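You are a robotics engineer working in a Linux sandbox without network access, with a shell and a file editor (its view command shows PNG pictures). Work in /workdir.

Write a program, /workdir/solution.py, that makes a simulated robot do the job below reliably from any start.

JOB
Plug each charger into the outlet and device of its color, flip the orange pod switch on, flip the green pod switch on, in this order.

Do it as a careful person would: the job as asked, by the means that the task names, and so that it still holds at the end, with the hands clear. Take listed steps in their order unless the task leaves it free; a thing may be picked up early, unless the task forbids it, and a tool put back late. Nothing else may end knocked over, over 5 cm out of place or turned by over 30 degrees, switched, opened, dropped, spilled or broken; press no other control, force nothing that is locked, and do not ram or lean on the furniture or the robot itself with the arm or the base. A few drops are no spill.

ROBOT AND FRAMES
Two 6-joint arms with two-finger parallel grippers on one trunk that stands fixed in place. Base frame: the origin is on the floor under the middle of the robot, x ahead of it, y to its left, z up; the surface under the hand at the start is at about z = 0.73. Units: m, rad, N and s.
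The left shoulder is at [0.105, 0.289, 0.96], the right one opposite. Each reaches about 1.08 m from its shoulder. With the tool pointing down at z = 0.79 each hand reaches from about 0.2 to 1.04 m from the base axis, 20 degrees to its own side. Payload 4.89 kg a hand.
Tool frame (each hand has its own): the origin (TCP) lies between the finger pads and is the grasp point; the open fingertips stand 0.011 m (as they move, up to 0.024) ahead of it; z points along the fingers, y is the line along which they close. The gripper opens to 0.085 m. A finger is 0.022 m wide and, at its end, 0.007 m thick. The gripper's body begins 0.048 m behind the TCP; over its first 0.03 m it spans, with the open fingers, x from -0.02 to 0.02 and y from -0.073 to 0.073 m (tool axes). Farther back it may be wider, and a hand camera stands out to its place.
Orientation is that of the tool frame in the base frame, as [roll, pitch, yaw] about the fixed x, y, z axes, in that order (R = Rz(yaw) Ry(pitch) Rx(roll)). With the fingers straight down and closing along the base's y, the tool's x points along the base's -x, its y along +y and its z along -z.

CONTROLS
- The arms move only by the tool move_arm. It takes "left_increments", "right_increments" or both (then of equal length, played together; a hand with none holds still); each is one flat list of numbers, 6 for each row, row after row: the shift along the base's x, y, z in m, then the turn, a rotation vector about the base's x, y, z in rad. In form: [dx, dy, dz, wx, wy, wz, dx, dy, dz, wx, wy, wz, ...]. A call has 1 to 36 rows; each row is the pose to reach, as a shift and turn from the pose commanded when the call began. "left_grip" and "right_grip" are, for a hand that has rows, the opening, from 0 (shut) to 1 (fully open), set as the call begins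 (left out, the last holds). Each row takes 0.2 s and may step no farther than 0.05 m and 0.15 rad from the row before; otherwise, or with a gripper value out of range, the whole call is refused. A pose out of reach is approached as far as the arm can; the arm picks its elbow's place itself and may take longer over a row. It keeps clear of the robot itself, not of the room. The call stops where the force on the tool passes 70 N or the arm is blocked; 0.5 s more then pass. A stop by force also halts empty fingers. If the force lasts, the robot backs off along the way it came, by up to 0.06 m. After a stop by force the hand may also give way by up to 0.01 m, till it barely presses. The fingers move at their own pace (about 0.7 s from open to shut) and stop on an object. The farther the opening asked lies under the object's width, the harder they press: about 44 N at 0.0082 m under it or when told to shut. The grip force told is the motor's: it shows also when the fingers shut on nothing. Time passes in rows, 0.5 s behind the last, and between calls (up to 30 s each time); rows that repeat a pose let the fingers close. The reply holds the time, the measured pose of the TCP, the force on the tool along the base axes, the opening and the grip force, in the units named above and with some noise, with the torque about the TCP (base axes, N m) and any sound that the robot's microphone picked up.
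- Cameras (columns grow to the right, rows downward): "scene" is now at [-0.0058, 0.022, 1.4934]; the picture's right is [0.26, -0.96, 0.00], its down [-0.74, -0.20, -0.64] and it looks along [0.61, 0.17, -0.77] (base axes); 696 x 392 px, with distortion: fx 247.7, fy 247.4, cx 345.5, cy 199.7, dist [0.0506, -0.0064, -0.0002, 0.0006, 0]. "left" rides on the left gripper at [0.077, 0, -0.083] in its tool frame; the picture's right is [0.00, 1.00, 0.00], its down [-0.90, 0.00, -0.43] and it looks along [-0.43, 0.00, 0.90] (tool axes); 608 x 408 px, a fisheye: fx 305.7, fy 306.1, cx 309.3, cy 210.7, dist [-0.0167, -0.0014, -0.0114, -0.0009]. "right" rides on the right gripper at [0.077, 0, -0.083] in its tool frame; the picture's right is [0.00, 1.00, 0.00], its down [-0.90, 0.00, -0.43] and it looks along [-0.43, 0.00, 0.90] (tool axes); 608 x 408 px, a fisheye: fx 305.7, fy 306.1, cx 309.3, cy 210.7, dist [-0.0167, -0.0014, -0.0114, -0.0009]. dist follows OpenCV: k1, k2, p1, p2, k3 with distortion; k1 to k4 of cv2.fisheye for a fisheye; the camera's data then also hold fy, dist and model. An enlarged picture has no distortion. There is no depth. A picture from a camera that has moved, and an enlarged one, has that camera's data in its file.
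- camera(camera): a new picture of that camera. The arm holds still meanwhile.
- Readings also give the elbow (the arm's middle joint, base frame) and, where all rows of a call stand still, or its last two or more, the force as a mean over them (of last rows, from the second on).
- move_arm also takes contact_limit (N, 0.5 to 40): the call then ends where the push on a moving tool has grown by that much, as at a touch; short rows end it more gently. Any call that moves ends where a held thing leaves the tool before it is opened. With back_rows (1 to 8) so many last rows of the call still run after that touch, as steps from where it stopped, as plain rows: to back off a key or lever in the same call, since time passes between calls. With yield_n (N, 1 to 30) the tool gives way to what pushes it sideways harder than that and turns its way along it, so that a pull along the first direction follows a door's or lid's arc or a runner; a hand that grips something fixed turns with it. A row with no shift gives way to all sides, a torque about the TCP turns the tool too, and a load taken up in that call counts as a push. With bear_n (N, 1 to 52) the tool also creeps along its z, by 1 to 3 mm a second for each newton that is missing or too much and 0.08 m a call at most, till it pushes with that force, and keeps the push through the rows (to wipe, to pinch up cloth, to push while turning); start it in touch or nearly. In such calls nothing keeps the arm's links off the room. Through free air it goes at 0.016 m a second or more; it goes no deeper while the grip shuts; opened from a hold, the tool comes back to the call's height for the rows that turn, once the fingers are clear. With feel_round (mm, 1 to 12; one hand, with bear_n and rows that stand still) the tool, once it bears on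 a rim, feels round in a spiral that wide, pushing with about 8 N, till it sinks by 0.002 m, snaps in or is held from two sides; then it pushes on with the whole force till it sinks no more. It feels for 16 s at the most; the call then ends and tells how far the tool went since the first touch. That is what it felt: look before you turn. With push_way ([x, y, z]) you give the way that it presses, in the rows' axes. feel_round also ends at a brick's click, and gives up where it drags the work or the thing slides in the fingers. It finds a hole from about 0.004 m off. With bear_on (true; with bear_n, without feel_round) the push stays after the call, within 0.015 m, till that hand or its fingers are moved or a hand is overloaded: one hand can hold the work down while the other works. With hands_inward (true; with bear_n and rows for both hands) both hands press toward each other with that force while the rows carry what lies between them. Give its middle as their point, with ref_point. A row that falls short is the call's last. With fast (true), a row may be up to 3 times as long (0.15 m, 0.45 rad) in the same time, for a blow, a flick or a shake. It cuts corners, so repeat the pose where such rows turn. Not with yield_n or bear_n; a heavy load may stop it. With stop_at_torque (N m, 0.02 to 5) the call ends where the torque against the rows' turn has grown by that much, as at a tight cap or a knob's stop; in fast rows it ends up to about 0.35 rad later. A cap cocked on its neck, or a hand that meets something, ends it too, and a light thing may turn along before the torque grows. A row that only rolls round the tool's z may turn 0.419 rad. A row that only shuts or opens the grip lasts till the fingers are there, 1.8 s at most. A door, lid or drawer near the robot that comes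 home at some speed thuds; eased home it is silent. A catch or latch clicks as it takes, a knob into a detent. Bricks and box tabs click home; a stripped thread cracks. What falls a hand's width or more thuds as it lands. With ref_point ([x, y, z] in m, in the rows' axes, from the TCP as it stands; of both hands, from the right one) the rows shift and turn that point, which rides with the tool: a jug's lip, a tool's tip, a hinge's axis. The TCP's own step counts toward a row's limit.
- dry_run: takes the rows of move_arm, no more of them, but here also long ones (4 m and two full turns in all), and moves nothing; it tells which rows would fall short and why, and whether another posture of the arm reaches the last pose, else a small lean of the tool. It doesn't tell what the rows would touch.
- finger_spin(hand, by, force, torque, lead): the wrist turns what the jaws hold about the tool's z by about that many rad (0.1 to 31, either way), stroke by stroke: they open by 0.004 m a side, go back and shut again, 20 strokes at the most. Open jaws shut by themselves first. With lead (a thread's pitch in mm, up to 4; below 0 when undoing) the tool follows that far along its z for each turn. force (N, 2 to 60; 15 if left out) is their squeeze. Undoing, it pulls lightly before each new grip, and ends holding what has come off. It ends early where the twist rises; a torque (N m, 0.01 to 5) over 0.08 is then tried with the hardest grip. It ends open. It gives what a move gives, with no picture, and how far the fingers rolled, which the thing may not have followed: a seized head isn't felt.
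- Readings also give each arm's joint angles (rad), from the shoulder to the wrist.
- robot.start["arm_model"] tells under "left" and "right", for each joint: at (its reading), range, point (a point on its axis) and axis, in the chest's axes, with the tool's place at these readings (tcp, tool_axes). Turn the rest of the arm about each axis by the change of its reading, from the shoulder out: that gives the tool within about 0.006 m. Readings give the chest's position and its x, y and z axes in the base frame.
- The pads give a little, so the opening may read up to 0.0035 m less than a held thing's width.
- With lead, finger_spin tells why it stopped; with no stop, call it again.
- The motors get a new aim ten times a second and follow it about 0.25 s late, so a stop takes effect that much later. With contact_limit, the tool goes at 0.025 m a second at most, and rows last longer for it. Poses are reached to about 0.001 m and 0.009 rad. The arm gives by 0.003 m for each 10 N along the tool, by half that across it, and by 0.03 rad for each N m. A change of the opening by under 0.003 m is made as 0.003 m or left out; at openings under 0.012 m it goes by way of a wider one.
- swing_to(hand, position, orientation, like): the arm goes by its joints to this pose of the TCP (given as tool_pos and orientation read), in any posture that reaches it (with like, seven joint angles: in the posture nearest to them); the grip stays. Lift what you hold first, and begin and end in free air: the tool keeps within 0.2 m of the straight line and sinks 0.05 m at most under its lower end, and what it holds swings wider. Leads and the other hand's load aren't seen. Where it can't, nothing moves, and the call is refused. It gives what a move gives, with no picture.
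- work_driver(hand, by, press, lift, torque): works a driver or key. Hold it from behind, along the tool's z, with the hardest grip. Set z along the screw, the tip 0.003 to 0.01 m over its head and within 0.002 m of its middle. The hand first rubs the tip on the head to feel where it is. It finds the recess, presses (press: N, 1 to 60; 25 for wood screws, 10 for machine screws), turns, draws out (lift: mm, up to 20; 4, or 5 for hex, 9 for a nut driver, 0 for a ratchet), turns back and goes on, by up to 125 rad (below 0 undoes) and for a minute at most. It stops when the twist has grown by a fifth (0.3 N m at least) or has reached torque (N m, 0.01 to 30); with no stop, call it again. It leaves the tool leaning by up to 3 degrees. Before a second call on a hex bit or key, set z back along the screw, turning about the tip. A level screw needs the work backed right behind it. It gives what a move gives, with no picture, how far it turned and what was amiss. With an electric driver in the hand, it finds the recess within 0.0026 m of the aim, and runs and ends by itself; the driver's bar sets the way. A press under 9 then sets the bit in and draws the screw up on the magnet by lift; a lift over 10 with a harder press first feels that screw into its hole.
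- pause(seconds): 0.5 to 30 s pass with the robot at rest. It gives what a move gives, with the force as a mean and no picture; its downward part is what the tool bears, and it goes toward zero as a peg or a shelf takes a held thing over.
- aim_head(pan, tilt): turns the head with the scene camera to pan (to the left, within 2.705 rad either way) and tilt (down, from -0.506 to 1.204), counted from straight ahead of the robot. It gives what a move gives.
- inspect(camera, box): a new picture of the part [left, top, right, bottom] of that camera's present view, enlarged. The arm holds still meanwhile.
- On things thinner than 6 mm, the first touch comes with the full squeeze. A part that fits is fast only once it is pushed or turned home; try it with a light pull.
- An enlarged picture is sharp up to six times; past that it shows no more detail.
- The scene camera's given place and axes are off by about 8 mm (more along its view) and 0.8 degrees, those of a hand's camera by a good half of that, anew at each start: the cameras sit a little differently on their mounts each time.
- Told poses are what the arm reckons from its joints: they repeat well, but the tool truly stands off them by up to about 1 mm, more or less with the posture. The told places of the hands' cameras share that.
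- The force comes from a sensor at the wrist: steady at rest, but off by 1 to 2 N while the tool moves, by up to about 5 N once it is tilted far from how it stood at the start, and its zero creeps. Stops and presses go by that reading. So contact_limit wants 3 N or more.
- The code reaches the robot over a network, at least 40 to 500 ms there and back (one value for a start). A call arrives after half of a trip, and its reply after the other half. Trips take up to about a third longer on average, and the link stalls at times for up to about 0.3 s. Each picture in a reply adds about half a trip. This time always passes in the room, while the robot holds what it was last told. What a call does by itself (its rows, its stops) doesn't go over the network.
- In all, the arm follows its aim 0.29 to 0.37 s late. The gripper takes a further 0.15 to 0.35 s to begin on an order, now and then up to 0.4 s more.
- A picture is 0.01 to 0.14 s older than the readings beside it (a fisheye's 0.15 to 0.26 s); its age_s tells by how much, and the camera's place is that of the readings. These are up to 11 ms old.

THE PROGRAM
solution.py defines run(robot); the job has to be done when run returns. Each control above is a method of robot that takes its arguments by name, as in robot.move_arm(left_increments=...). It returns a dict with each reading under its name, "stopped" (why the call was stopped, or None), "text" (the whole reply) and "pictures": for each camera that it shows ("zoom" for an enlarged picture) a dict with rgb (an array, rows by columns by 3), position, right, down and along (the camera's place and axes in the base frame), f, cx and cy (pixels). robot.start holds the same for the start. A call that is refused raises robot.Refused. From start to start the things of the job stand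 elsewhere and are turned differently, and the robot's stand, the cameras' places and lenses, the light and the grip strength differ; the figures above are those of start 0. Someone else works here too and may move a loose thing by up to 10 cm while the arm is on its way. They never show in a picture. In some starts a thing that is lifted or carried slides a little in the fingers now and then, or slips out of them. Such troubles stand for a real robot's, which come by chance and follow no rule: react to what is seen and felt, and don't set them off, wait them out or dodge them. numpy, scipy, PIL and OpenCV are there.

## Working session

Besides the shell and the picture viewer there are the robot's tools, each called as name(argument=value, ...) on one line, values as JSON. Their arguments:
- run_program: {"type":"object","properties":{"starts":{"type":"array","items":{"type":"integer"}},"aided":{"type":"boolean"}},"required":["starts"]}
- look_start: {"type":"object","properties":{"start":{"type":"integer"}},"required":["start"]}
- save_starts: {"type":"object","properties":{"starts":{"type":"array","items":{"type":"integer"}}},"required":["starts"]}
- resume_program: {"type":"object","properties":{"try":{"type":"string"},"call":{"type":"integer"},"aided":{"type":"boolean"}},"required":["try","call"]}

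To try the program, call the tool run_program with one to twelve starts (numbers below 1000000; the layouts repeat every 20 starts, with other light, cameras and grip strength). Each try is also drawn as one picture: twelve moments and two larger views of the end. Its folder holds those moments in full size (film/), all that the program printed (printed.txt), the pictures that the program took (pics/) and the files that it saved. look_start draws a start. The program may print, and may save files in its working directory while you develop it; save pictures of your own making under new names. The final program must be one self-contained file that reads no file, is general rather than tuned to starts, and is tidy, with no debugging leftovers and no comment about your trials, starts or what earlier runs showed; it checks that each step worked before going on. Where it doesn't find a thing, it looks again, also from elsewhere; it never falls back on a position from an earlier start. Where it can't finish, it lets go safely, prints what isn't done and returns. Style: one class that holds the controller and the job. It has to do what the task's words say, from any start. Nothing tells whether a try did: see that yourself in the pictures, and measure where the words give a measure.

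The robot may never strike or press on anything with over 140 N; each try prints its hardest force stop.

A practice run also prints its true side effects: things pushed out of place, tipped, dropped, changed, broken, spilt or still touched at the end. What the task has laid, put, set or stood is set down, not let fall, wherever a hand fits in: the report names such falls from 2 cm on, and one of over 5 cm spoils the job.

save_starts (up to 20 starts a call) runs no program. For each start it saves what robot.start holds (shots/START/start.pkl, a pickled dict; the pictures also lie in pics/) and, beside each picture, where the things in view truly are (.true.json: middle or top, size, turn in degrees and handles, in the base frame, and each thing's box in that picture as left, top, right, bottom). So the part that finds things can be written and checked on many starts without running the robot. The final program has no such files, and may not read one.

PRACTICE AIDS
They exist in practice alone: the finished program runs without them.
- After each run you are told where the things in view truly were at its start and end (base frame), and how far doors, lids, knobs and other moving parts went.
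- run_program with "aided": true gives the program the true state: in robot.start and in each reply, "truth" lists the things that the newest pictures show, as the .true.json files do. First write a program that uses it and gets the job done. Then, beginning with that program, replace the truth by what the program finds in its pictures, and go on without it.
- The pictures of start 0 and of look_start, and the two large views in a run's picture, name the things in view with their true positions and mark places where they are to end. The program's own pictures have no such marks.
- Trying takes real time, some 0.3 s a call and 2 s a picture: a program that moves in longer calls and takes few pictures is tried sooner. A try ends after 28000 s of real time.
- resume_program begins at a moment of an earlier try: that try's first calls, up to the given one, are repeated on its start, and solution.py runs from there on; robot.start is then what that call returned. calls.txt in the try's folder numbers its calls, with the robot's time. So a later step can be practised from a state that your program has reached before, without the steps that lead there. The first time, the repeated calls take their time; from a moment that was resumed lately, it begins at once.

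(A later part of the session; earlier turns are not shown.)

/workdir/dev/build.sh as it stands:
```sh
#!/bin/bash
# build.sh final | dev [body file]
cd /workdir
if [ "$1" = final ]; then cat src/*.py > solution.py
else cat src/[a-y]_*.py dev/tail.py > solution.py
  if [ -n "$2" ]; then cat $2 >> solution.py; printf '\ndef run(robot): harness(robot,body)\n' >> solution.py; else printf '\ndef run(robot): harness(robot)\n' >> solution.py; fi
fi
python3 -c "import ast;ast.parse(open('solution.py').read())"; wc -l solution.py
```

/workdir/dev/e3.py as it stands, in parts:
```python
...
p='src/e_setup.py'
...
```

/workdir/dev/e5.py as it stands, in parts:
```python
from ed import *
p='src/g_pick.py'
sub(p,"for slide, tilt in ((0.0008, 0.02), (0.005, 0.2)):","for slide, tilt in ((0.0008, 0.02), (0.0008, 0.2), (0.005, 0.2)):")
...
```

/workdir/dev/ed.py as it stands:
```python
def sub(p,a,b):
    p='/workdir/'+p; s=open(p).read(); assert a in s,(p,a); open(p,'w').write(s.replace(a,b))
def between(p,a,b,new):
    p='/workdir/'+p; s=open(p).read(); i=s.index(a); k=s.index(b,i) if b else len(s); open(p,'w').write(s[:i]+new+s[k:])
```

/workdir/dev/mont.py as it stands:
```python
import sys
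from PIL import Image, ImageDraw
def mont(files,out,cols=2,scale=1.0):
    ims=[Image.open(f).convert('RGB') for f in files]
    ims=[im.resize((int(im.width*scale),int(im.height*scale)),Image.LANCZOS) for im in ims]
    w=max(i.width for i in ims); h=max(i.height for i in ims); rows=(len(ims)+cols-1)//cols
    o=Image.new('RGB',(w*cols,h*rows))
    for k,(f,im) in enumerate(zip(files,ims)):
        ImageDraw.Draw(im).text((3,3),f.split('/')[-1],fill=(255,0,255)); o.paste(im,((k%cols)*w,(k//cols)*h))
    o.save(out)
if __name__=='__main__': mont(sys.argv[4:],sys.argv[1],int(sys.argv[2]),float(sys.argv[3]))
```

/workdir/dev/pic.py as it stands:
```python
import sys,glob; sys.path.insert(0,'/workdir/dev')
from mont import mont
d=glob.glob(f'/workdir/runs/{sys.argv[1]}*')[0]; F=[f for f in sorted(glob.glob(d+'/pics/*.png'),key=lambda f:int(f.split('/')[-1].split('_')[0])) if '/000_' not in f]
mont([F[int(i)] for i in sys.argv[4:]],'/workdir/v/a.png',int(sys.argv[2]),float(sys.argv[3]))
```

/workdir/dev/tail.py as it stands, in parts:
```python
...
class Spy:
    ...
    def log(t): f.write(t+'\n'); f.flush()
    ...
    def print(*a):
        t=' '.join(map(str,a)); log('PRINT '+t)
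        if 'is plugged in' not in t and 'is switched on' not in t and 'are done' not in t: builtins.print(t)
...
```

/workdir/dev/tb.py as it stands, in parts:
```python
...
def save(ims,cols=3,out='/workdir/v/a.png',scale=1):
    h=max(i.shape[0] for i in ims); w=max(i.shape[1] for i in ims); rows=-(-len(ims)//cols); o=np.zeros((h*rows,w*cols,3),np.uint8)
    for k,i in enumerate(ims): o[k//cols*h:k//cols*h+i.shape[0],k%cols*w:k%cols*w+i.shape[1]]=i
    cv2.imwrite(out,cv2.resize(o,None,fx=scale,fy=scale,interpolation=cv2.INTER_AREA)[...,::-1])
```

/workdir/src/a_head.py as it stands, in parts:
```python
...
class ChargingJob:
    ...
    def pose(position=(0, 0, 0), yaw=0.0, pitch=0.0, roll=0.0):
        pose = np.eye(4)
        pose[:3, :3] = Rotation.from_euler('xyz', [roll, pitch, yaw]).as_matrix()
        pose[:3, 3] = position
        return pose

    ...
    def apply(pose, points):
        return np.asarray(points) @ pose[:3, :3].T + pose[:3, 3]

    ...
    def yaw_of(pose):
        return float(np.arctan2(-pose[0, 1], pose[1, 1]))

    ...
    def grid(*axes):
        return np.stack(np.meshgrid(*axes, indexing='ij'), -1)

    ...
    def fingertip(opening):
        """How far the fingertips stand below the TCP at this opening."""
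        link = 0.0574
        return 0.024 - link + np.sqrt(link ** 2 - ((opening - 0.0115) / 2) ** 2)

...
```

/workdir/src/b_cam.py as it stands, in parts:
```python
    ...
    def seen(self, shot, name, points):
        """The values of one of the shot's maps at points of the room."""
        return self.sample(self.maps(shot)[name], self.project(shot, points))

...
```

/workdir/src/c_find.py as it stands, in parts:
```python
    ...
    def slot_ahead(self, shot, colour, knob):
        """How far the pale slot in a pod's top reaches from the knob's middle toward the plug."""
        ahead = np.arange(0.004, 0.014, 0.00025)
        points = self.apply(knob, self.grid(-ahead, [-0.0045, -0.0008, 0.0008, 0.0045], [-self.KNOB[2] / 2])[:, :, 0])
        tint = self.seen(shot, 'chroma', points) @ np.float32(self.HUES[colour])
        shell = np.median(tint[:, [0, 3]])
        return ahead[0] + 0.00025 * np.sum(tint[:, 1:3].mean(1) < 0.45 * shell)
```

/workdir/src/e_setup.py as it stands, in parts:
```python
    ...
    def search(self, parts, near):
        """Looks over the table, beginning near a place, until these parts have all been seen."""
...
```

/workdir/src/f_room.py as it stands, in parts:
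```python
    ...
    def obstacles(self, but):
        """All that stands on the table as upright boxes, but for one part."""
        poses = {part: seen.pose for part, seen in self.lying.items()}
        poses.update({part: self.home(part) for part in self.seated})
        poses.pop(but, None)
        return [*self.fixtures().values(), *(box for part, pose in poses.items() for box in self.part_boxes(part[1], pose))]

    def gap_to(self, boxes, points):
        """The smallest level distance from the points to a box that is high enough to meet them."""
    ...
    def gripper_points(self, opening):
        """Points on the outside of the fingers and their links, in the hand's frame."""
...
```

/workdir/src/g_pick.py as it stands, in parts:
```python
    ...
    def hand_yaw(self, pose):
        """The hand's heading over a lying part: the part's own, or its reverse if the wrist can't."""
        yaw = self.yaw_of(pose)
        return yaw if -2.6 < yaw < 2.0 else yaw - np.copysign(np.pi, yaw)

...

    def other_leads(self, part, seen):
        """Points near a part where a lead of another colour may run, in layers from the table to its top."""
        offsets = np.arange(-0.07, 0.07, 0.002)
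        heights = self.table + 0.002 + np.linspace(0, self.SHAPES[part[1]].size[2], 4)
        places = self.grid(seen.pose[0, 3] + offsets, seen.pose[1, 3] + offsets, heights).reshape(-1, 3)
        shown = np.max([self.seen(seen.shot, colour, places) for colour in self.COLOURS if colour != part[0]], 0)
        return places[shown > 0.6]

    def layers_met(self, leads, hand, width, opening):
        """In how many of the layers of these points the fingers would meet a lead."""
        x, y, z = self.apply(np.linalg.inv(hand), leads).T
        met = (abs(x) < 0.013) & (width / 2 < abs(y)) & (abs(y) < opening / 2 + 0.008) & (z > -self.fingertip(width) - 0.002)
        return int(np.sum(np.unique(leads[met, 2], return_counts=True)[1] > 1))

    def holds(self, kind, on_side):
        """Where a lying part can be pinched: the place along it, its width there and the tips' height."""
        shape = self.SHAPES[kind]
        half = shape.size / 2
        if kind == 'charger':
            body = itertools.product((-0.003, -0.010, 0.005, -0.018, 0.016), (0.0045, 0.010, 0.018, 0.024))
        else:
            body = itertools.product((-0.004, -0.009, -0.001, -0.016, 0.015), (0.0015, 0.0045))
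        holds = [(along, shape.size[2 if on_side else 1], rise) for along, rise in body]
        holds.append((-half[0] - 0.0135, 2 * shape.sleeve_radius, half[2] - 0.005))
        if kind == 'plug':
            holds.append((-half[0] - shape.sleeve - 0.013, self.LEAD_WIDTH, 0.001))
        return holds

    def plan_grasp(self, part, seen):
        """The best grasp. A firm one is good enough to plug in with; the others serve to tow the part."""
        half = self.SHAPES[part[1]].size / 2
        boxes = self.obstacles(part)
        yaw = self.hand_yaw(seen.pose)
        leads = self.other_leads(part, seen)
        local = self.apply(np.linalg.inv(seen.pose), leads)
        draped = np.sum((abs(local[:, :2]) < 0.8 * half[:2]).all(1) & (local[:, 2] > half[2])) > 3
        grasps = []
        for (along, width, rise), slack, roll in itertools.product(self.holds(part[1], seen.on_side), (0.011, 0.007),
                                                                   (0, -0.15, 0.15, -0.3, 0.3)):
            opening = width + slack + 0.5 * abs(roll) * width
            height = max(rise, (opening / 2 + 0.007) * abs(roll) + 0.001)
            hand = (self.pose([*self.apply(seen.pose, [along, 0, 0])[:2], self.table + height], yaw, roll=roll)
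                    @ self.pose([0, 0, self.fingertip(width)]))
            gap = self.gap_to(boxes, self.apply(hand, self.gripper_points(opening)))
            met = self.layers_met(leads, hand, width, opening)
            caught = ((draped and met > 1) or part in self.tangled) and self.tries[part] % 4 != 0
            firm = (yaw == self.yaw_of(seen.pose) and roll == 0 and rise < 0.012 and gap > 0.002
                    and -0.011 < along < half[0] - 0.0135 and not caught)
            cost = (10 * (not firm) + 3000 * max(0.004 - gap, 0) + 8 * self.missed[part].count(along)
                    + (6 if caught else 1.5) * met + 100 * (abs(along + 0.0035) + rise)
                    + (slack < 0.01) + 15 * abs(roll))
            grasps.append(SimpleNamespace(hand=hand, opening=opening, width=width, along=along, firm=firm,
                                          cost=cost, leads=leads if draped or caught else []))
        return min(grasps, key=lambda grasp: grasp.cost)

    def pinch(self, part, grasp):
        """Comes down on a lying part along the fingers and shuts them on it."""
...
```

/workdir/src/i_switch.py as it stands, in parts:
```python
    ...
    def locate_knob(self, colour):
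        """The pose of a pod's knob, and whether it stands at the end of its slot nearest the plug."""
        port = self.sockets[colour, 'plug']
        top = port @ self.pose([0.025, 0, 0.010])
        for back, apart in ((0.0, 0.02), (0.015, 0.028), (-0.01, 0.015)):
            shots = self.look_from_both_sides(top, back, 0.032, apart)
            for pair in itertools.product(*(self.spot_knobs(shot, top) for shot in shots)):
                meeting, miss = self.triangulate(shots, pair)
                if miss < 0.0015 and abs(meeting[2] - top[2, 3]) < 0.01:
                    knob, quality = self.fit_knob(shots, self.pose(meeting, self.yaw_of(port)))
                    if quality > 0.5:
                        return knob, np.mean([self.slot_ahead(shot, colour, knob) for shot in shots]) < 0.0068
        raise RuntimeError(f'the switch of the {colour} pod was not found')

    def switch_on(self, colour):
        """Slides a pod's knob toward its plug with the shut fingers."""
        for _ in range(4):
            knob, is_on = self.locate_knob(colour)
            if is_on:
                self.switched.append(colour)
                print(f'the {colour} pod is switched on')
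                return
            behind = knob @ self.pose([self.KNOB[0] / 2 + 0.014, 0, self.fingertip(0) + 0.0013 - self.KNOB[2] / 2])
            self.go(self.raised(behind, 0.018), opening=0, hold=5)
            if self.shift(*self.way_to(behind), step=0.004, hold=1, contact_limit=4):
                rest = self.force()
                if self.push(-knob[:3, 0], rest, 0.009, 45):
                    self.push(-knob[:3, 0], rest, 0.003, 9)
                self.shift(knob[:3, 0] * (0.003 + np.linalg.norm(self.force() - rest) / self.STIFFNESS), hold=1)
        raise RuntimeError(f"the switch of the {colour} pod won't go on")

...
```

```bash
cd /workdir; for s in 95 102 105 115; do i=$(grep -n "held back" runs/018_start$s/log.txt | head -1 | cut -d: -f1); python3 dev/lg.py 018_start$s $((i-14)) $((i-1)) m | grep "plan_g\|fit_part\|stopped" | cut -c1-190;  sed -n "$((i-1))p" runs/018_start$s/log.txt | sed 's/.*w0\.[0-9]* //' | cut -c1-130; done
```

```text
169 < plan_grasp {hand=<[660.2 420.9 758.5] ypr[56.2 0.0 0.0]> opening=0.041 width=0.03 along=-0.003 firm=True cost=5 leads=()} 
178 fit_part pic31 orange charger (<[663.2 423.6 748.5] ypr[56.3 0.5 0.3]> 0.9187) T[664 425 748] y-33.0 t90
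181   #104 t139 d[0.0 0.0 41.4 0.0 0.0 -0.0] {contact_limit: 5} p[0.661 0.4208 0.7846] o[3.138 0.005 -2.157] F[2.7 -0.2 -2.1] w0.0301 stopped in row 3 (left hand): the force on the tool chan
stopped in row 3 (left hand): the force on the tool changed by as much as was asked; the commanded pose now lies on the row's line
147 < plan_grasp {hand=<[578.9 543.4 757.7] ypr[72.0 0.0 0.0]> opening=0.041 width=0.03 along=-0.003 firm=True cost=0.5 leads=[..]} 
156 fit_part pic28 green charger (<[579.4 546.5 748.3] ypr[71.9 -0.3 -0.0]> 0.8803) T[580 547 749] y-18.0 t90
160   #87 t132 d[11.1 -42.9 0.0 -2.8 4.5 -1255.0] {contact_limit: 5} p[0.5856 0.5196 0.7995] o[3.14 -0.009 -2.621] F[0.2 0.6 -0.8] w0.0299 stopped in row 12 (left hand): the force on the too
stopped in row 12 (left hand): the force on the tool changed by as much as was asked; the commanded pose now lies on the row's lin
144 < plan_grasp {hand=<[578.4 487.9 758.0] ypr[73.4 0.0 0.0]> opening=0.041 width=0.03 along=-0.003 firm=True cost=0.5 leads=[..]} 
153 fit_part pic28 green charger (<[579.1 492.9 748.8] ypr[73.3 -0.2 -0.0]> 0.9397) T[580 494 749] y-17.0 t90
157   #87 t122 d[10.0 -38.5 0.0 -0.7 2.0 -1277.5] {contact_limit: 5} p[0.5838 0.4679 0.799] o[3.136 -0.007 -2.541] F[0.0 -0.7 -0.6] w0.03 stopped in row 11 (left hand): the force on the tool
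stopped in row 11 (left hand): the force on the tool changed by as much as was asked; the commanded pose now lies on the row's lin
166 < plan_grasp {hand=<[660.9 421.1 758.5] ypr[56.3 0.0 0.0]> opening=0.041 width=0.03 along=-0.003 firm=True cost=5 leads=()} 
175 fit_part pic31 orange charger (<[662.9 423.7 748.8] ypr[56.3 0.1 0.3]> 0.958) T[664 426 748] y-33.0 t90
178   #100 t174 d[0.0 0.0 40.8 -0.0 0.0 -0.0] {contact_limit: 5} p[0.6618 0.421 0.7842] o[-3.14 0.004 -2.159] F[1.4 0.0 -1.3] w0.0299 stopped in row 3 (left hand): the force on the tool chan
stopped in row 3 (left hand): the force on the tool changed by as much as was asked; the commanded pose now lies on the row's line
```

```bash
cd /workdir; python3 - <<'EOF'
import re,glob
for d in sorted(glob.glob('runs/01[68]*')):
    L=open(d+'/log.txt').read().split('\n'); o=[]
    for i,l in enumerate(L):
        m=re.match(r'< locate_knob \(<\[.*?, .*?, (.*?)\].*False',l)
        if m:
            F=lambda l:eval(re.search(r' F(\[.*?\])',l)[1]); P=lambda l:eval(re.search(r' p(\[.*?\])',l)[1])
            mv=[x for x in L[i+1:i+12] if re.match(r'  #\d+ t',x)]
            o.append(f"k{m[1]} z{P(mv[1])[2]*1e3:.1f} dF{F(mv[1])[2]-F(mv[0])[2]:.1f},{F(mv[2])[2]-F(mv[0])[2]:.1f}")
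    pz=re.search(r"'plug'\)=<\[.*?, .*?, (.*?)\]",L[-2])[1]
    print(d[-3:],pz,' | '.join(o))
EOF
python3 dev/pic.py 018_start107 2 0.6 56 57
```

```text
t92 777.4 k788.7 z810.6 dF-0.2,0.0 | k789.8 z812.0 dF0.4,-0.2
t93 776.2 k788.1 z810.5 dF0.6,0.3 | k789.0 z811.2 dF0.7,0.7
t94 777.1 k790.6 z812.7 dF0.0,-0.2 | k788.8 z811.2 dF0.0,0.1
t95 776.8 
t96 776.7 k791.0 z813.7 dF0.5,0.6 | k790.0 z812.6 dF-0.1,0.1
t97 775.6 k787.8 z810.4 dF1.1,0.9 | k788.3 z810.7 dF0.5,0.7
t98 776.2 k789.6 z812.1 dF0.3,0.4 | k788.9 z811.0 dF0.1,-0.2
t99 776.8 k789.2 z811.6 dF0.3,0.3 | k791.2 z813.2 dF0.6,-0.3
102 776.4 k789.0 z810.9 dF0.1,0.1 | k788.2 z810.2 dF0.6,0.3
103 777.9 k790.0 z812.0 dF0.4,0.3 | k790.7 z812.9 dF0.6,0.7
104 777.2 k789.9 z811.7 dF0.3,0.6 | k789.8 z812.2 dF0.7,0.6
105 776.7 k788.9 z811.1 dF-0.1,0.0 | k788.1 z810.2 dF0.3,0.6
106 776.3 k789.6 z811.2 dF0.5,0.1 | k789.0 z810.6 dF0.2,0.6
107 775.8 k787.3 z809.8 dF1.1,0.4 | k787.9 z810.0 dF-0.3,-0.1 | k790.0 z811.9 dF0.8,0.1
110 775.9 k789.7 z811.8 dF0.6,0.1 | k788.7 z811.2 dF0.3,0.3
111 776.2 k788.8 z811.4 dF-0.1,-0.7 | k788.5 z810.6 dF0.4,-0.3
115 776.9 k789.3 z812.3 dF-0.3,-0.2 | k789.6 z811.2 dF0.6,0.2
t95 777.6 k789.4 z811.9 dF0.6,0.4 | k788.7 z811.1 dF-0.2,0.2
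```

View /workdir/v/a.png

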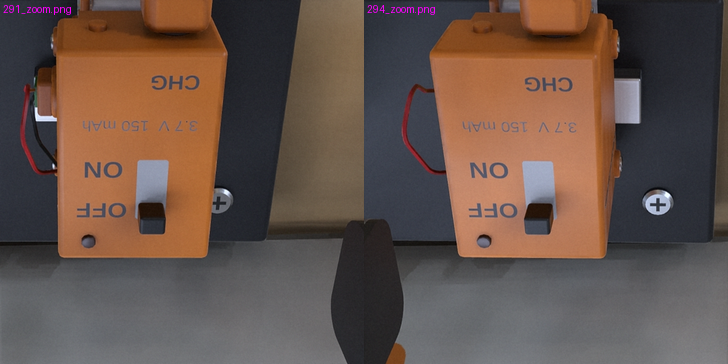

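```bash
cd /workdir; grep -h "^> tow\|held back" runs/018_start102/log.txt runs/018_start105/log.txt | cut -c1-40; python3 dev/pic.py 018_start102 4 0.5 27 28 29 30; cp v/a.png v/b.png;  python3 dev/pic.py 018_start105 4 0.5 27 28 29 30; python3 -c "
from PIL import Image
a=Image.open('v/b.png');b=Image.open('v/a.png');c=Image.new('RGB',(max(a.width,b.width),a.height+b.height));c.paste(a,(0,0));c.paste(b,(0,a.height));c.save('v/a.png')"
```

```text
PRINT green charger: it was held back on
> tow ((green charger) {pose=<[575.8, 54
PRINT green charger: it was held back on
> tow ((green charger) {pose=<[577.4, 49
```

View /workdir/v/a.png

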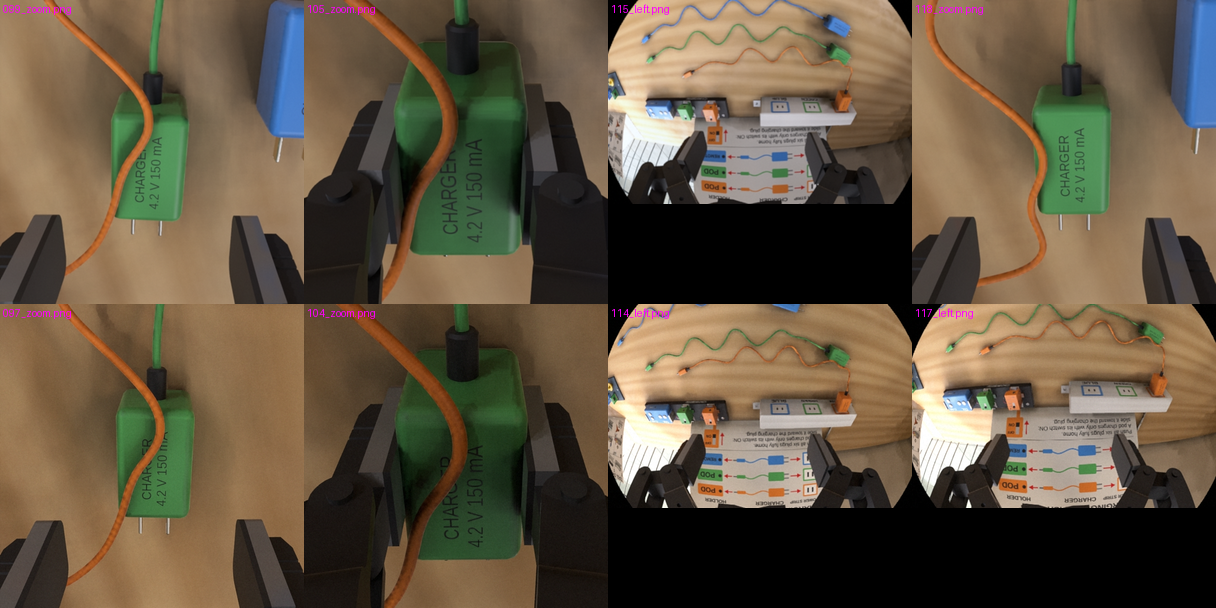

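```bash
cd /workdir; grep -h "^< plan_grasp" runs/01[68]*/log.txt | grep "firm=True" | sed 's/.*width=\([0-9.]*\).*cost=\([0-9.]*\).*/\1 \2/' | sort | uniq -c | tr '\n' ';'; cd dev; cat > e6.py <<'EOF'
from ed import *
p='src/g_pick.py'
between(p,"    def other_leads(","    def holds(",'''    def other_leads(self, part, seen):
        """Points near a part where a lead of another colour may run, in layers from the table to its top."""
        size = self.SHAPES[part[1]].size
        offsets = np.arange(-0.07, 0.07, 0.002)
        heights = self.table + 0.002 + np.linspace(0, size[2], 4)
        places = self.grid(seen.pose[0, 3] + offsets, seen.pose[1, 3] + offsets, heights).reshape(-1, 3)
        places = places[(abs(self.apply(np.linalg.inv(seen.pose), places)) > size / 2).any(1)]
        shown = np.max([self.seen(seen.shot, colour, places) for colour in self.COLOURS if colour != part[0]], 0)
        return places[shown > 0.6]

    def layers_met(self, leads, hand, opening):
        """In how many of the layers of these points the fingers would meet or enclose a lead."""
        x, y, z = self.apply(np.linalg.inv(hand), leads).T
        met = (abs(x) < 0.013) & (abs(y) < opening / 2 + 0.008) & (z > -self.fingertip(opening) - 0.002)
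        return int(np.sum(np.unique(leads[met, 2], return_counts=True)[1] > 1))

''')
between(p,"            met = self.layers_met(","            cost = (",'''            met = self.layers_met(leads, hand, opening)
            caught = (draped or met > 2 or part in self.tangled) and self.tries[part] % 4 != 0
            firm = (yaw == self.yaw_of(seen.pose) and roll == 0 and rise < 0.012 and gap > 0.002
                    and -0.011 < along < half[0] - 0.0135 and not caught)
''')
sub(p,"(6 if caught else 1.5) * met","(1.5 if firm else 6) * met")
sub(p,"cost=cost, leads=leads if draped or caught else []))\n        return min(grasps, key=lambda grasp: grasp.cost)",
"cost=cost, leads=leads))\n        return min(grasps, key=lambda grasp: grasp.cost)")
p='src/i_switch.py'
sub(p,"self.fingertip(0) + 0.0013 - self.KNOB[2] / 2])","self.fingertip(0) + 0.0021 - self.KNOB[2] / 2])")
sub(p,'''                        return knob, np.mean([self.slot_ahead(shot, colour, knob) for shot in shots]) < 0.0068
''','''                        slot = np.mean([self.slot_ahead(shot, colour, knob) for shot in shots])
                        knob[2, 3] = (knob[2, 3] + top[2, 3] + self.KNOB[2] / 2) / 2
                        return knob, slot < 0.0068
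''')
EOF
python3 e6.py; sed -n '/def plan_grasp/,/def pinch/p' ../src/g_pick.py; cd ..; dev/build.sh dev
```

```text
     46 0.012 0.2;      1 0.012 1.2;      3 0.012 1.7;      1 0.012 3.785;      1 0.012 5;      1 0.012 7.203;     46 0.03 0.5;      2 0.03 1.05;      2 0.03 1.3;      1 0.03 2;      1 0.03 2.3;      3 0.03 2.65;      1 0.03 4.3;      1 0.03 4.5;     10 0.03 5;    def plan_grasp(self, part, seen):
        """The best grasp. A firm one is good enough to plug in with; the others serve to tow the part."""
        half = self.SHAPES[part[1]].size / 2
        boxes = self.obstacles(part)
        yaw = self.hand_yaw(seen.pose)
        leads = self.other_leads(part, seen)
        local = self.apply(np.linalg.inv(seen.pose), leads)
        draped = np.sum((abs(local[:, :2]) < 0.8 * half[:2]).all(1) & (local[:, 2] > half[2])) > 3
        grasps = []
        for (along, width, rise), slack, roll in itertools.product(self.holds(part[1], seen.on_side), (0.011, 0.007),
                                                                   (0, -0.15, 0.15, -0.3, 0.3)):
            opening = width + slack + 0.5 * abs(roll) * width
            height = max(rise, (opening / 2 + 0.007) * abs(roll) + 0.001)
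            hand = (self.pose([*self.apply(seen.pose, [along, 0, 0])[:2], self.table + height], yaw, roll=roll)
                    @ self.pose([0, 0, self.fingertip(width)]))
            gap = self.gap_to(boxes, self.apply(hand, self.gripper_points(opening)))
            met = self.layers_met(leads, hand, opening)
            caught = (draped or met > 2 or part in self.tangled) and self.tries[part] % 4 != 0
            firm = (yaw == self.yaw_of(seen.pose) and roll == 0 and rise < 0.012 and gap > 0.002
                    and -0.011 < along < half[0] - 0.0135 and not caught)
            cost = (10 * (not firm) + 3000 * max(0.004 - gap, 0) + 8 * self.missed[part].count(along)
                    + (1.5 if firm else 6) * met + 100 * (abs(along + 0.0035) + rise)
                    + (slack < 0.01) + 15 * abs(roll))
            grasps.append(SimpleNamespace(hand=hand, opening=opening, width=width, along=along, firm=firm,
                                          cost=cost, leads=leads))
        return min(grasps, key=lambda grasp: grasp.cost)

    def pinch(self, part, grasp):
1445 solution.py
```

```bash
cd /workdir/dev; cat > e7.py <<'EOF'
from ed import *
p='src/g_pick.py'
between(p,"    def plan_grasp(","    def pinch(",'''    def grasps(self, part, seen, leads):
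        """All ways to pinch a lying part. A firm one is good enough to plug in with; the others serve to tow it."""
        front = self.SHAPES[part[1]].size[0] / 2
        boxes = self.obstacles(part)
        yaw = self.hand_yaw(seen.pose)
        holds = self.holds(part[1], seen.on_side)
        for (along, width, rise), slack, roll in itertools.product(holds, (0.011, 0.007), (0, -0.15, 0.15, -0.3, 0.3)):
            opening = width + slack + 0.5 * abs(roll) * width
            height = max(rise, (opening / 2 + 0.007) * abs(roll) + 0.001)
            hand = (self.pose([*self.apply(seen.pose, [along, 0, 0])[:2], self.table + height], yaw, roll=roll)
                    @ self.pose([0, 0, self.fingertip(width)]))
            gap = self.gap_to(boxes, self.apply(hand, self.gripper_points(opening)))
            firm = (yaw == self.yaw_of(seen.pose) and roll == 0 and rise < 0.012 and gap > 0.002
                    and -0.011 < along < front - 0.0135)
            cost = (3000 * max(0.004 - gap, 0) + 8 * self.missed[part].count(along)
                    + 100 * (abs(along + 0.0035) + rise) + (slack < 0.01) + 15 * abs(roll))
            yield SimpleNamespace(hand=hand, opening=opening, width=width, along=along, firm=firm, cost=cost,
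                                  met=self.layers_met(leads, hand, opening), leads=[])

    def plan_grasp(self, part, seen):
        """The best grasp. A part that another lead lies on or against is towed clear of it first."""
        half = self.SHAPES[part[1]].size / 2
        leads = self.other_leads(part, seen)
        grasps = list(self.grasps(part, seen, leads))
        local = self.apply(np.linalg.inv(seen.pose), leads)
        draped = np.sum((abs(local[:, :2]) < 0.8 * half[:2]).all(1)) > 3
        flanked = min((grasp.met for grasp in grasps if grasp.firm), default=0) > 2
        if (draped or flanked or part in self.tangled) and self.tries[part] % 4 != 0:
            grasp = min(grasps, key=lambda grasp: grasp.cost + 6 * grasp.met)
            grasp.firm, grasp.leads = False, leads
            return grasp
        return min(grasps, key=lambda grasp: grasp.cost + 1.5 * grasp.met + 10 * (not grasp.firm))

''')
EOF
python3 e7.py; cd ..; dev/build.sh dev
```

```text
1451 solution.py
```

run_program(starts=[121,122,125,117,135,112,108,109], aided=true)

```text
start 121: the program ran to its end; ended at 437 s after 309 calls; force stops 0; side effects: none; picture: runs/019_start121/film.png
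truly, at the start (base frame, m): orange charger lead middle [0.62, 0.227, 0.733]; orange charger middle [0.67, 0.482, 0.747], turned -24.0 degrees; orange charger plug middle [0.621, -0.022, 0.736], turned -168.0 degrees; green charger lead middle [0.568, 0.329, 0.733]; green charger middle [0.597, 0.575, 0.747], turned -19.0 degrees; green charger plug middle [0.589, 0.093, 0.736], turned -163.0 degrees; blue charger lead middle [0.453, 0.263, 0.733]; blue charger middle [0.497, 0.495, 0.747], turned -23.0 degrees; blue charger plug middle [0.46, 0.038, 0.736], turned -167.0 degrees; yellow gear middle [0.624, -0.192, 0.752], turned -90.0 degrees; receiver module middle [0.678, -0.2, 0.755], turned -90.0 degrees; drive housing middle [0.525, -0.27, 0.751], turned -90.0 degrees
truly, at the end (base frame, m): orange charger lead middle [0.658, 0.423, 0.779]; orange charger middle [0.698, 0.585, 0.772], turned -90.0 degrees; orange charger plug middle [0.706, 0.236, 0.776], turned 90.0 degrees; green charger lead middle [0.615, 0.328, 0.746]; green charger middle [0.698, 0.5, 0.772], turned -90.0 degrees; green charger plug middle [0.706, 0.156, 0.776], turned -90.0 degrees; blue charger lead middle [0.622, 0.23, 0.745]; blue charger middle [0.698, 0.415, 0.772], turned -90.0 degrees; blue charger plug middle [0.706, 0.04, 0.762], turned -90.0 degrees; green pod switch middle [0.748, 0.152, 0.789], slid to 0.006 (shut 0.0, open 0.006); charging chart middle [0.898, 0.343, 0.863], turned -89.0 degrees; receiver module middle [0.678, -0.2, 0.755], turned -90.0 degrees; yellow gear middle [0.624, -0.192, 0.752], turned -90.0 degrees
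truly, parts that move: orange pod switch slides from 0 (shut) to 6 (open) mm: -0 at the start, -0 to 6 on the way, 6 at the end; green pod switch slides from 0 (shut) to 6 (open) mm: -0 at the start, -0 to 6 on the way, 6 at the end
seated 6 switched ['orange', 'green']

start 122: the program ran to its end; ended at 483 s after 322 calls; force stops 0; side effects: none; picture: runs/019_start122/film.png
truly, at the start (base frame, m): orange charger lead middle [0.643, 0.255, 0.733]; orange charger middle [0.661, 0.515, 0.747], turned -17.0 degrees; orange charger plug middle [0.676, 0.009, 0.736], turned -161.0 degrees; green charger lead middle [0.557, 0.3, 0.733]; green charger middle [0.58, 0.547, 0.747], turned -18.0 degrees; green charger plug middle [0.583, 0.065, 0.736], turned -162.0 degrees; blue charger lead middle [0.491, 0.291, 0.733]; blue charger middle [0.51, 0.526, 0.747], turned -17.0 degrees; blue charger plug middle [0.521, 0.068, 0.736], turned -161.0 degrees; yellow gear middle [0.624, -0.192, 0.752], turned -90.0 degrees; charging chart middle [0.895, 0.361, 0.863], turned -87.0 degrees
truly, at the end (base frame, m): orange charger lead middle [0.606, 0.42, 0.749]; orange charger middle [0.697, 0.585, 0.771], turned -90.0 degrees; orange charger plug middle [0.706, 0.236, 0.776], turned -90.0 degrees; green charger lead middle [0.61, 0.327, 0.746]; green charger middle [0.698, 0.5, 0.772], turned -90.0 degrees; green charger plug middle [0.706, 0.156, 0.776], turned -90.0 degrees; blue charger lead middle [0.62, 0.232, 0.744]; blue charger middle [0.698, 0.415, 0.772], turned -90.0 degrees; blue charger plug middle [0.705, 0.04, 0.762], turned -90.0 degrees; green pod switch middle [0.748, 0.152, 0.789], slid to 0.006 (shut 0.0, open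 0.006); charging chart middle [0.895, 0.361, 0.863], turned -87.0 degrees; receiver module middle [0.678, -0.2, 0.755], turned -90.0 degrees; yellow gear middle [0.624, -0.192, 0.752], turned -90.0 degrees
truly, parts that move: orange pod switch slides from 0 (shut) to 6 (open) mm: -0 at the start, -0 to 6 on the way, 6 at the end; green pod switch slides from 0 (shut) to 6 (open) mm: -0 at the start, -0 to 6 on the way, 6 at the end
green charger: it was held back on the way; trying again
green charger: it was held back on the way; trying again
seated 6 switched ['orange', 'green']

start 125: the program ran to its end; ended at 434 s after 293 calls; force stops 0; side effects: none; picture: runs/019_start125/film.png
truly, at the start (base frame, m): orange charger lead middle [0.625, 0.209, 0.733]; orange charger middle [0.654, 0.467, 0.747], turned -19.0 degrees; orange charger plug middle [0.645, -0.039, 0.736], turned -163.0 degrees; green charger lead middle [0.562, 0.245, 0.733]; green charger middle [0.58, 0.493, 0.747], turned -17.0 degrees; green charger plug middle [0.595, 0.011, 0.736], turned -161.0 degrees; blue charger lead middle [0.454, 0.132, 0.733]; blue charger middle [0.471, 0.367, 0.747], turned -16.0 degrees; blue charger plug middle [0.487, -0.091, 0.736], turned -160.0 degrees; charging chart middle [0.899, 0.299, 0.863], turned -89.0 degrees
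truly, at the end (base frame, m): orange charger lead middle [0.596, 0.357, 0.748]; orange charger middle [0.698, 0.535, 0.772], turned -90.0 degrees; orange charger plug middle [0.706, 0.187, 0.776], turned -90.0 degrees; green charger lead middle [0.603, 0.279, 0.745]; green charger middle [0.698, 0.45, 0.772], turned -90.0 degrees; green charger plug middle [0.705, 0.107, 0.776], turned -90.0 degrees; blue charger lead middle [0.62, 0.179, 0.751]; blue charger middle [0.698, 0.365, 0.771], turned -90.0 degrees; blue charger plug middle [0.706, -0.01, 0.763], turned -90.0 degrees; green pod switch middle [0.748, 0.103, 0.789], slid to 0.006 (shut 0.0, open 0.006); charging chart middle [0.899, 0.299, 0.863], turned -89.0 degrees; red shaft gear middle [0.624, -0.378, 0.77], turned -90.0 degrees; receiver module middle [0.678, -0.25, 0.755], turned -90.0 degrees; drive housing middle [0.525, -0.32, 0.751], turned -90.0 degrees; yellow gear middle [0.624, -0.242, 0.752], turned -90.0 degrees
truly, parts that move: red mailer right inner wall turns from 90 (shut) to 0 (open) degrees: 0 at the start, 0 to 0 on the way, 0 at the end; orange pod switch slides from 0 (shut) to 6 (open) mm: -0 at the start, -0 to 6 on the way, 6 at the end; green pod switch slides from 0 (shut) to 6 (open) mm: -0 at the start, -0 to 6 on the way, 6 at the end
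seated 6 switched ['orange', 'green']

start 117: the program ran to its end; ended at 529 s after 411 calls; force stops 0; side effects: none; picture: runs/019_start117/film.png
truly, at the start (base frame, m): orange charger lead middle [0.644, 0.201, 0.733]; orange charger middle [0.65, 0.461, 0.747], turned -14.0 degrees; orange charger plug middle [0.687, -0.044, 0.736], turned -158.0 degrees; green charger lead middle [0.557, 0.25, 0.733]; green charger middle [0.58, 0.497, 0.747], turned -18.0 degrees; green charger plug middle [0.583, 0.015, 0.736], turned -162.0 degrees; blue charger lead middle [0.43, 0.231, 0.733]; blue charger middle [0.507, 0.455, 0.747], turned -31.0 degrees; blue charger plug middle [0.405, 0.008, 0.736], turned -175.0 degrees; yellow gear middle [0.624, -0.242, 0.752], turned -90.0 degrees
truly, at the end (base frame, m): orange charger lead middle [0.678, 0.372, 0.773]; orange charger middle [0.698, 0.535, 0.772], turned -90.0 degrees; orange charger plug middle [0.705, 0.187, 0.776], turned -32.0 degrees; green charger lead middle [0.615, 0.281, 0.743]; green charger middle [0.698, 0.45, 0.771], turned -90.0 degrees; green charger plug middle [0.705, 0.107, 0.776], turned -90.0 degrees; blue charger lead middle [0.619, 0.18, 0.746]; blue charger middle [0.695, 0.364, 0.773], turned -89.0 degrees; blue charger plug middle [0.706, -0.01, 0.763], turned -91.0 degrees; green pod switch middle [0.748, 0.103, 0.789], slid to 0.006 (shut 0.0, open 0.006); charging chart middle [0.893, 0.254, 0.863], turned -89.0 degrees; red shaft gear middle [0.624, -0.378, 0.77], turned -90.0 degrees; receiver module middle [0.678, -0.25, 0.755], turned -90.0 degrees; drive housing middle [0.525, -0.32, 0.751], turned -90.0 degrees
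truly, parts that move: red mailer right inner wall turns from 90 (shut) to 0 (open) degrees: 0 at the start, 0 to 0 on the way, 0 at the end; orange pod switch slides from 0 (shut) to 6 (open) mm: -0 at the start, -0 to 6 on the way, 6 at the end; green pod switch slides from 0 (shut) to 6 (open) mm: -0 at the start, -0 to 6 on the way, 6 at the end
seated 6 switched ['orange', 'green']

start 135: the program ran to its end; ended at 427 s after 306 calls; force stops 0; side effects: none; picture: runs/019_start135/film.png
truly, at the start (base frame, m): orange charger lead middle [0.654, 0.172, 0.734]; orange charger middle [0.693, 0.428, 0.747], turned -25.0 degrees; orange charger plug middle [0.635, -0.075, 0.736], turned -169.0 degrees; green charger lead middle [0.647, 0.281, 0.733]; green charger middle [0.698, 0.524, 0.747], turned -24.0 degrees; green charger plug middle [0.646, 0.044, 0.736], turned -168.0 degrees; blue charger lead middle [0.516, 0.276, 0.733]; blue charger middle [0.542, 0.511, 0.747], turned -19.0 degrees; blue charger plug middle [0.541, 0.053, 0.736], turned -163.0 degrees; yellow gear middle [0.674, -0.242, 0.752], turned -90.0 degrees; receiver module middle [0.728, -0.25, 0.755], turned -90.0 degrees; drive housing middle [0.575, -0.32, 0.751], turned -90.0 degrees; white gear middle [0.674, -0.31, 0.752], turned -90.0 degrees; battery pack middle [0.728, -0.31, 0.756], turned -90.0 degrees
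truly, at the end (base frame, m): orange charger lead middle [0.651, 0.367, 0.745]; orange charger middle [0.748, 0.535, 0.772], turned -90.0 degrees; orange charger plug middle [0.756, 0.187, 0.776], turned -90.0 degrees; green charger lead middle [0.657, 0.262, 0.746]; green charger middle [0.748, 0.45, 0.772], turned -89.0 degrees; green charger plug middle [0.756, 0.107, 0.776], turned -90.0 degrees; blue charger lead middle [0.67, 0.179, 0.75]; blue charger middle [0.748, 0.365, 0.772], turned -90.0 degrees; blue charger plug middle [0.756, -0.01, 0.763], turned -90.0 degrees; green pod switch middle [0.798, 0.103, 0.789], slid to 0.006 (shut 0.0, open 0.006); charging chart middle [0.953, 0.239, 0.863], turned -91.0 degrees; receiver module middle [0.728, -0.25, 0.755], turned -90.0 degrees
truly, parts that move: red mailer right inner wall turns from 90 (shut) to 0 (open) degrees: 0 at the start, 0 to 0 on the way, 0 at the end; red mailer right wall top turns from 90 (shut) to 0 (open) degrees: 0 at the start, 0 to 0 on the way, 0 at the end; orange pod switch slides from 0 (shut) to 6 (open) mm: -0 at the start, -0 to 6 on the way, 6 at the end; green pod switch slides from 0 (shut) to 6 (open) mm: -0 at the start, -0 to 6 on the way, 6 at the end
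seated 6 switched ['orange', 'green']

start 112: the program ran to its end; ended at 516 s after 290 calls; force stops 0; side effects: none; picture: runs/019_start112/film.png
truly, at the start (base frame, m): orange charger lead middle [0.662, 0.301, 0.733]; orange charger middle [0.712, 0.556, 0.747], turned -24.0 degrees; orange charger plug middle [0.662, 0.052, 0.736], turned -168.0 degrees; green charger lead middle [0.639, 0.431, 0.733]; green charger middle [0.715, 0.667, 0.747], turned -31.0 degrees; green charger plug middle [0.613, 0.196, 0.736], turned -175.0 degrees; blue charger lead middle [0.5, 0.284, 0.733]; blue charger middle [0.517, 0.52, 0.747], turned -16.0 degrees; blue charger plug middle [0.533, 0.062, 0.736], turned -160.0 degrees; yellow gear middle [0.674, -0.142, 0.752], turned -90.0 degrees; drive housing middle [0.575, -0.22, 0.751], turned -90.0 degrees; white gear middle [0.674, -0.21, 0.752], turned -90.0 degrees; receiver module middle [0.728, -0.15, 0.755], turned -90.0 degrees
truly, at the end (base frame, m): orange charger lead middle [0.655, 0.455, 0.748]; orange charger middle [0.748, 0.635, 0.772], turned -90.0 degrees; orange charger plug middle [0.756, 0.287, 0.776], turned -90.0 degrees; green charger lead middle [0.654, 0.383, 0.748]; green charger middle [0.748, 0.55, 0.772], turned -90.0 degrees; green charger plug middle [0.755, 0.207, 0.776], turned -91.0 degrees; blue charger lead middle [0.669, 0.279, 0.751]; blue charger middle [0.748, 0.465, 0.772], turned -90.0 degrees; blue charger plug middle [0.755, 0.09, 0.763], turned -91.0 degrees; green pod switch middle [0.798, 0.203, 0.789], slid to 0.006 (shut 0.0, open 0.006); charging chart middle [0.955, 0.419, 0.863], turned -90.0 degrees; receiver module middle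 [0.728, -0.15, 0.755], turned -90.0 degrees; yellow gear middle [0.674, -0.142, 0.752], turned -90.0 degrees
truly, parts that move: orange pod switch slides from 0 (shut) to 6 (open) mm: -0 at the start, -0 to 6 on the way, 6 at the end; green pod switch slides from 0 (shut) to 6 (open) mm: -0 at the start, -0 to 6 on the way, 6 at the end
seated 6 switched ['orange', 'green']

start 108: the program ran to its end; ended at 409 s after 290 calls; force stops 0; side effects: none; picture: runs/019_start108/film.png
truly, at the start (base frame, m): orange charger lead middle [0.734, 0.32, 0.733]; orange charger middle [0.77, 0.578, 0.747], turned -21.0 degrees; orange charger plug middle [0.748, 0.072, 0.736], turned -165.0 degrees; green charger lead middle [0.668, 0.334, 0.733]; green charger middle [0.695, 0.581, 0.747], turned -19.0 degrees; green charger plug middle [0.692, 0.099, 0.736], turned -163.0 degrees; blue charger lead middle [0.586, 0.174, 0.733]; blue charger middle [0.541, 0.406, 0.747], turned -1.0 degrees; blue charger plug middle [0.676, -0.032, 0.736], turned -145.0 degrees
truly, at the end (base frame, m): orange charger lead middle [0.703, 0.412, 0.745]; orange charger middle [0.798, 0.585, 0.772], turned -90.0 degrees; orange charger plug middle [0.805, 0.236, 0.776], turned -90.0 degrees; green charger lead middle [0.706, 0.327, 0.747]; green charger middle [0.798, 0.5, 0.772], turned -90.0 degrees; green charger plug middle [0.806, 0.156, 0.776], turned -91.0 degrees; blue charger lead middle [0.718, 0.231, 0.747]; blue charger middle [0.798, 0.415, 0.772], turned -90.0 degrees; blue charger plug middle [0.806, 0.04, 0.763], turned -90.0 degrees; green pod switch middle [0.848, 0.152, 0.789], slid to 0.006 (shut 0.0, open 0.006); charging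 chart middle [1.008, 0.343, 0.863], turned -90.0 degrees; receiver module middle [0.778, -0.2, 0.755], turned -90.0 degrees; yellow gear middle [0.724, -0.192, 0.752], turned -90.0 degrees
truly, parts that move: red mailer right inner wall turns from 90 (shut) to 0 (open) degrees: 0 at the start, 0 to 0 on the way, 0 at the end; red mailer right front ear turns from 90 (shut) to 0 (open) degrees: -0 at the start, -0 to -0 on the way, -0 at the end; red mailer right wall top turns from 90 (shut) to 0 (open) degrees: 0 at the start, 0 to 0 on the way, 0 at the end; red mailer right outer wall turns from 90 (shut) to 0 (open) degrees: -0 at the start, -0 to -0 on the way, -0 at the end; orange pod switch slides from 0 (shut) to 6 (open) mm: -0 at the start, -0 to 6 on the way, 6 at the end; green pod switch slides from 0 (shut) to 6 (open) mm: -0 at the start, -0 to 6 on the way, 6 at the end
seated 6 switched ['orange', 'green']

start 109: the program ran to its end; ended at 442 s after 319 calls; force stops 0; side effects: none; picture: runs/019_start109/film.png
truly, at the start (base frame, m): orange charger lead middle [0.6, 0.178, 0.733]; orange charger middle [0.65, 0.433, 0.747], turned -28.0 degrees; orange charger plug middle [0.567, -0.067, 0.736], turned -172.0 degrees; green charger lead middle [0.566, 0.329, 0.733]; green charger middle [0.638, 0.566, 0.747], turned -29.0 degrees; green charger plug middle [0.546, 0.093, 0.736], turned -173.0 degrees; blue charger lead middle [0.43, 0.149, 0.733]; blue charger middle [0.439, 0.385, 0.747], turned -15.0 degrees; blue charger plug middle [0.469, -0.072, 0.736], turned -159.0 degrees; yellow gear middle [0.624, -0.242, 0.752], turned -90.0 degrees; receiver module middle [0.678, -0.25, 0.755], turned -90.0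 degrees; charging chart middle [0.899, 0.282, 0.863], turned -89.0 degrees; white gear middle [0.624, -0.31, 0.752], turned -90.0 degrees; battery pack middle [0.678, -0.31, 0.756], turned -90.0 degrees; drive housing middle [0.525, -0.32, 0.751], turned -90.0 degrees
truly, at the end (base frame, m): orange charger lead middle [0.603, 0.362, 0.744]; orange charger middle [0.698, 0.535, 0.771], turned -90.0 degrees; orange charger plug middle [0.706, 0.186, 0.776], turned -90.0 degrees; green charger lead middle [0.605, 0.279, 0.745]; green charger middle [0.698, 0.45, 0.772], turned -90.0 degrees; green charger plug middle [0.706, 0.106, 0.776], turned -90.0 degrees; blue charger lead middle [0.62, 0.179, 0.751]; blue charger middle [0.698, 0.365, 0.772], turned -90.0 degrees; blue charger plug middle [0.705, -0.01, 0.763], turned -90.0 degrees; green pod switch middle [0.748, 0.102, 0.789], slid to 0.006 (shut 0.0, open 0.006); charging chart middle [0.899, 0.282, 0.863], turned -89.0 degrees; red shaft gear middle [0.624, -0.378, 0.77], turned -90.0 degrees; receiver module middle [0.678, -0.25, 0.755], turned -90.0 degrees; drive housing middle [0.525, -0.32, 0.751], turned -90.0 degrees
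truly, parts that move: red mailer right inner wall turns from 90 (shut) to 0 (open) degrees: 0 at the start, 0 to 0 on the way, 0 at the end; orange pod switch slides from 0 (shut) to 6 (open) mm: -0 at the start, -0 to 6 on the way, 6 at the end; green pod switch slides from 0 (shut) to 6 (open) mm: -0 at the start, -0 to 6 on the way, 6 at the end
seated 6 switched ['orange', 'green']
```

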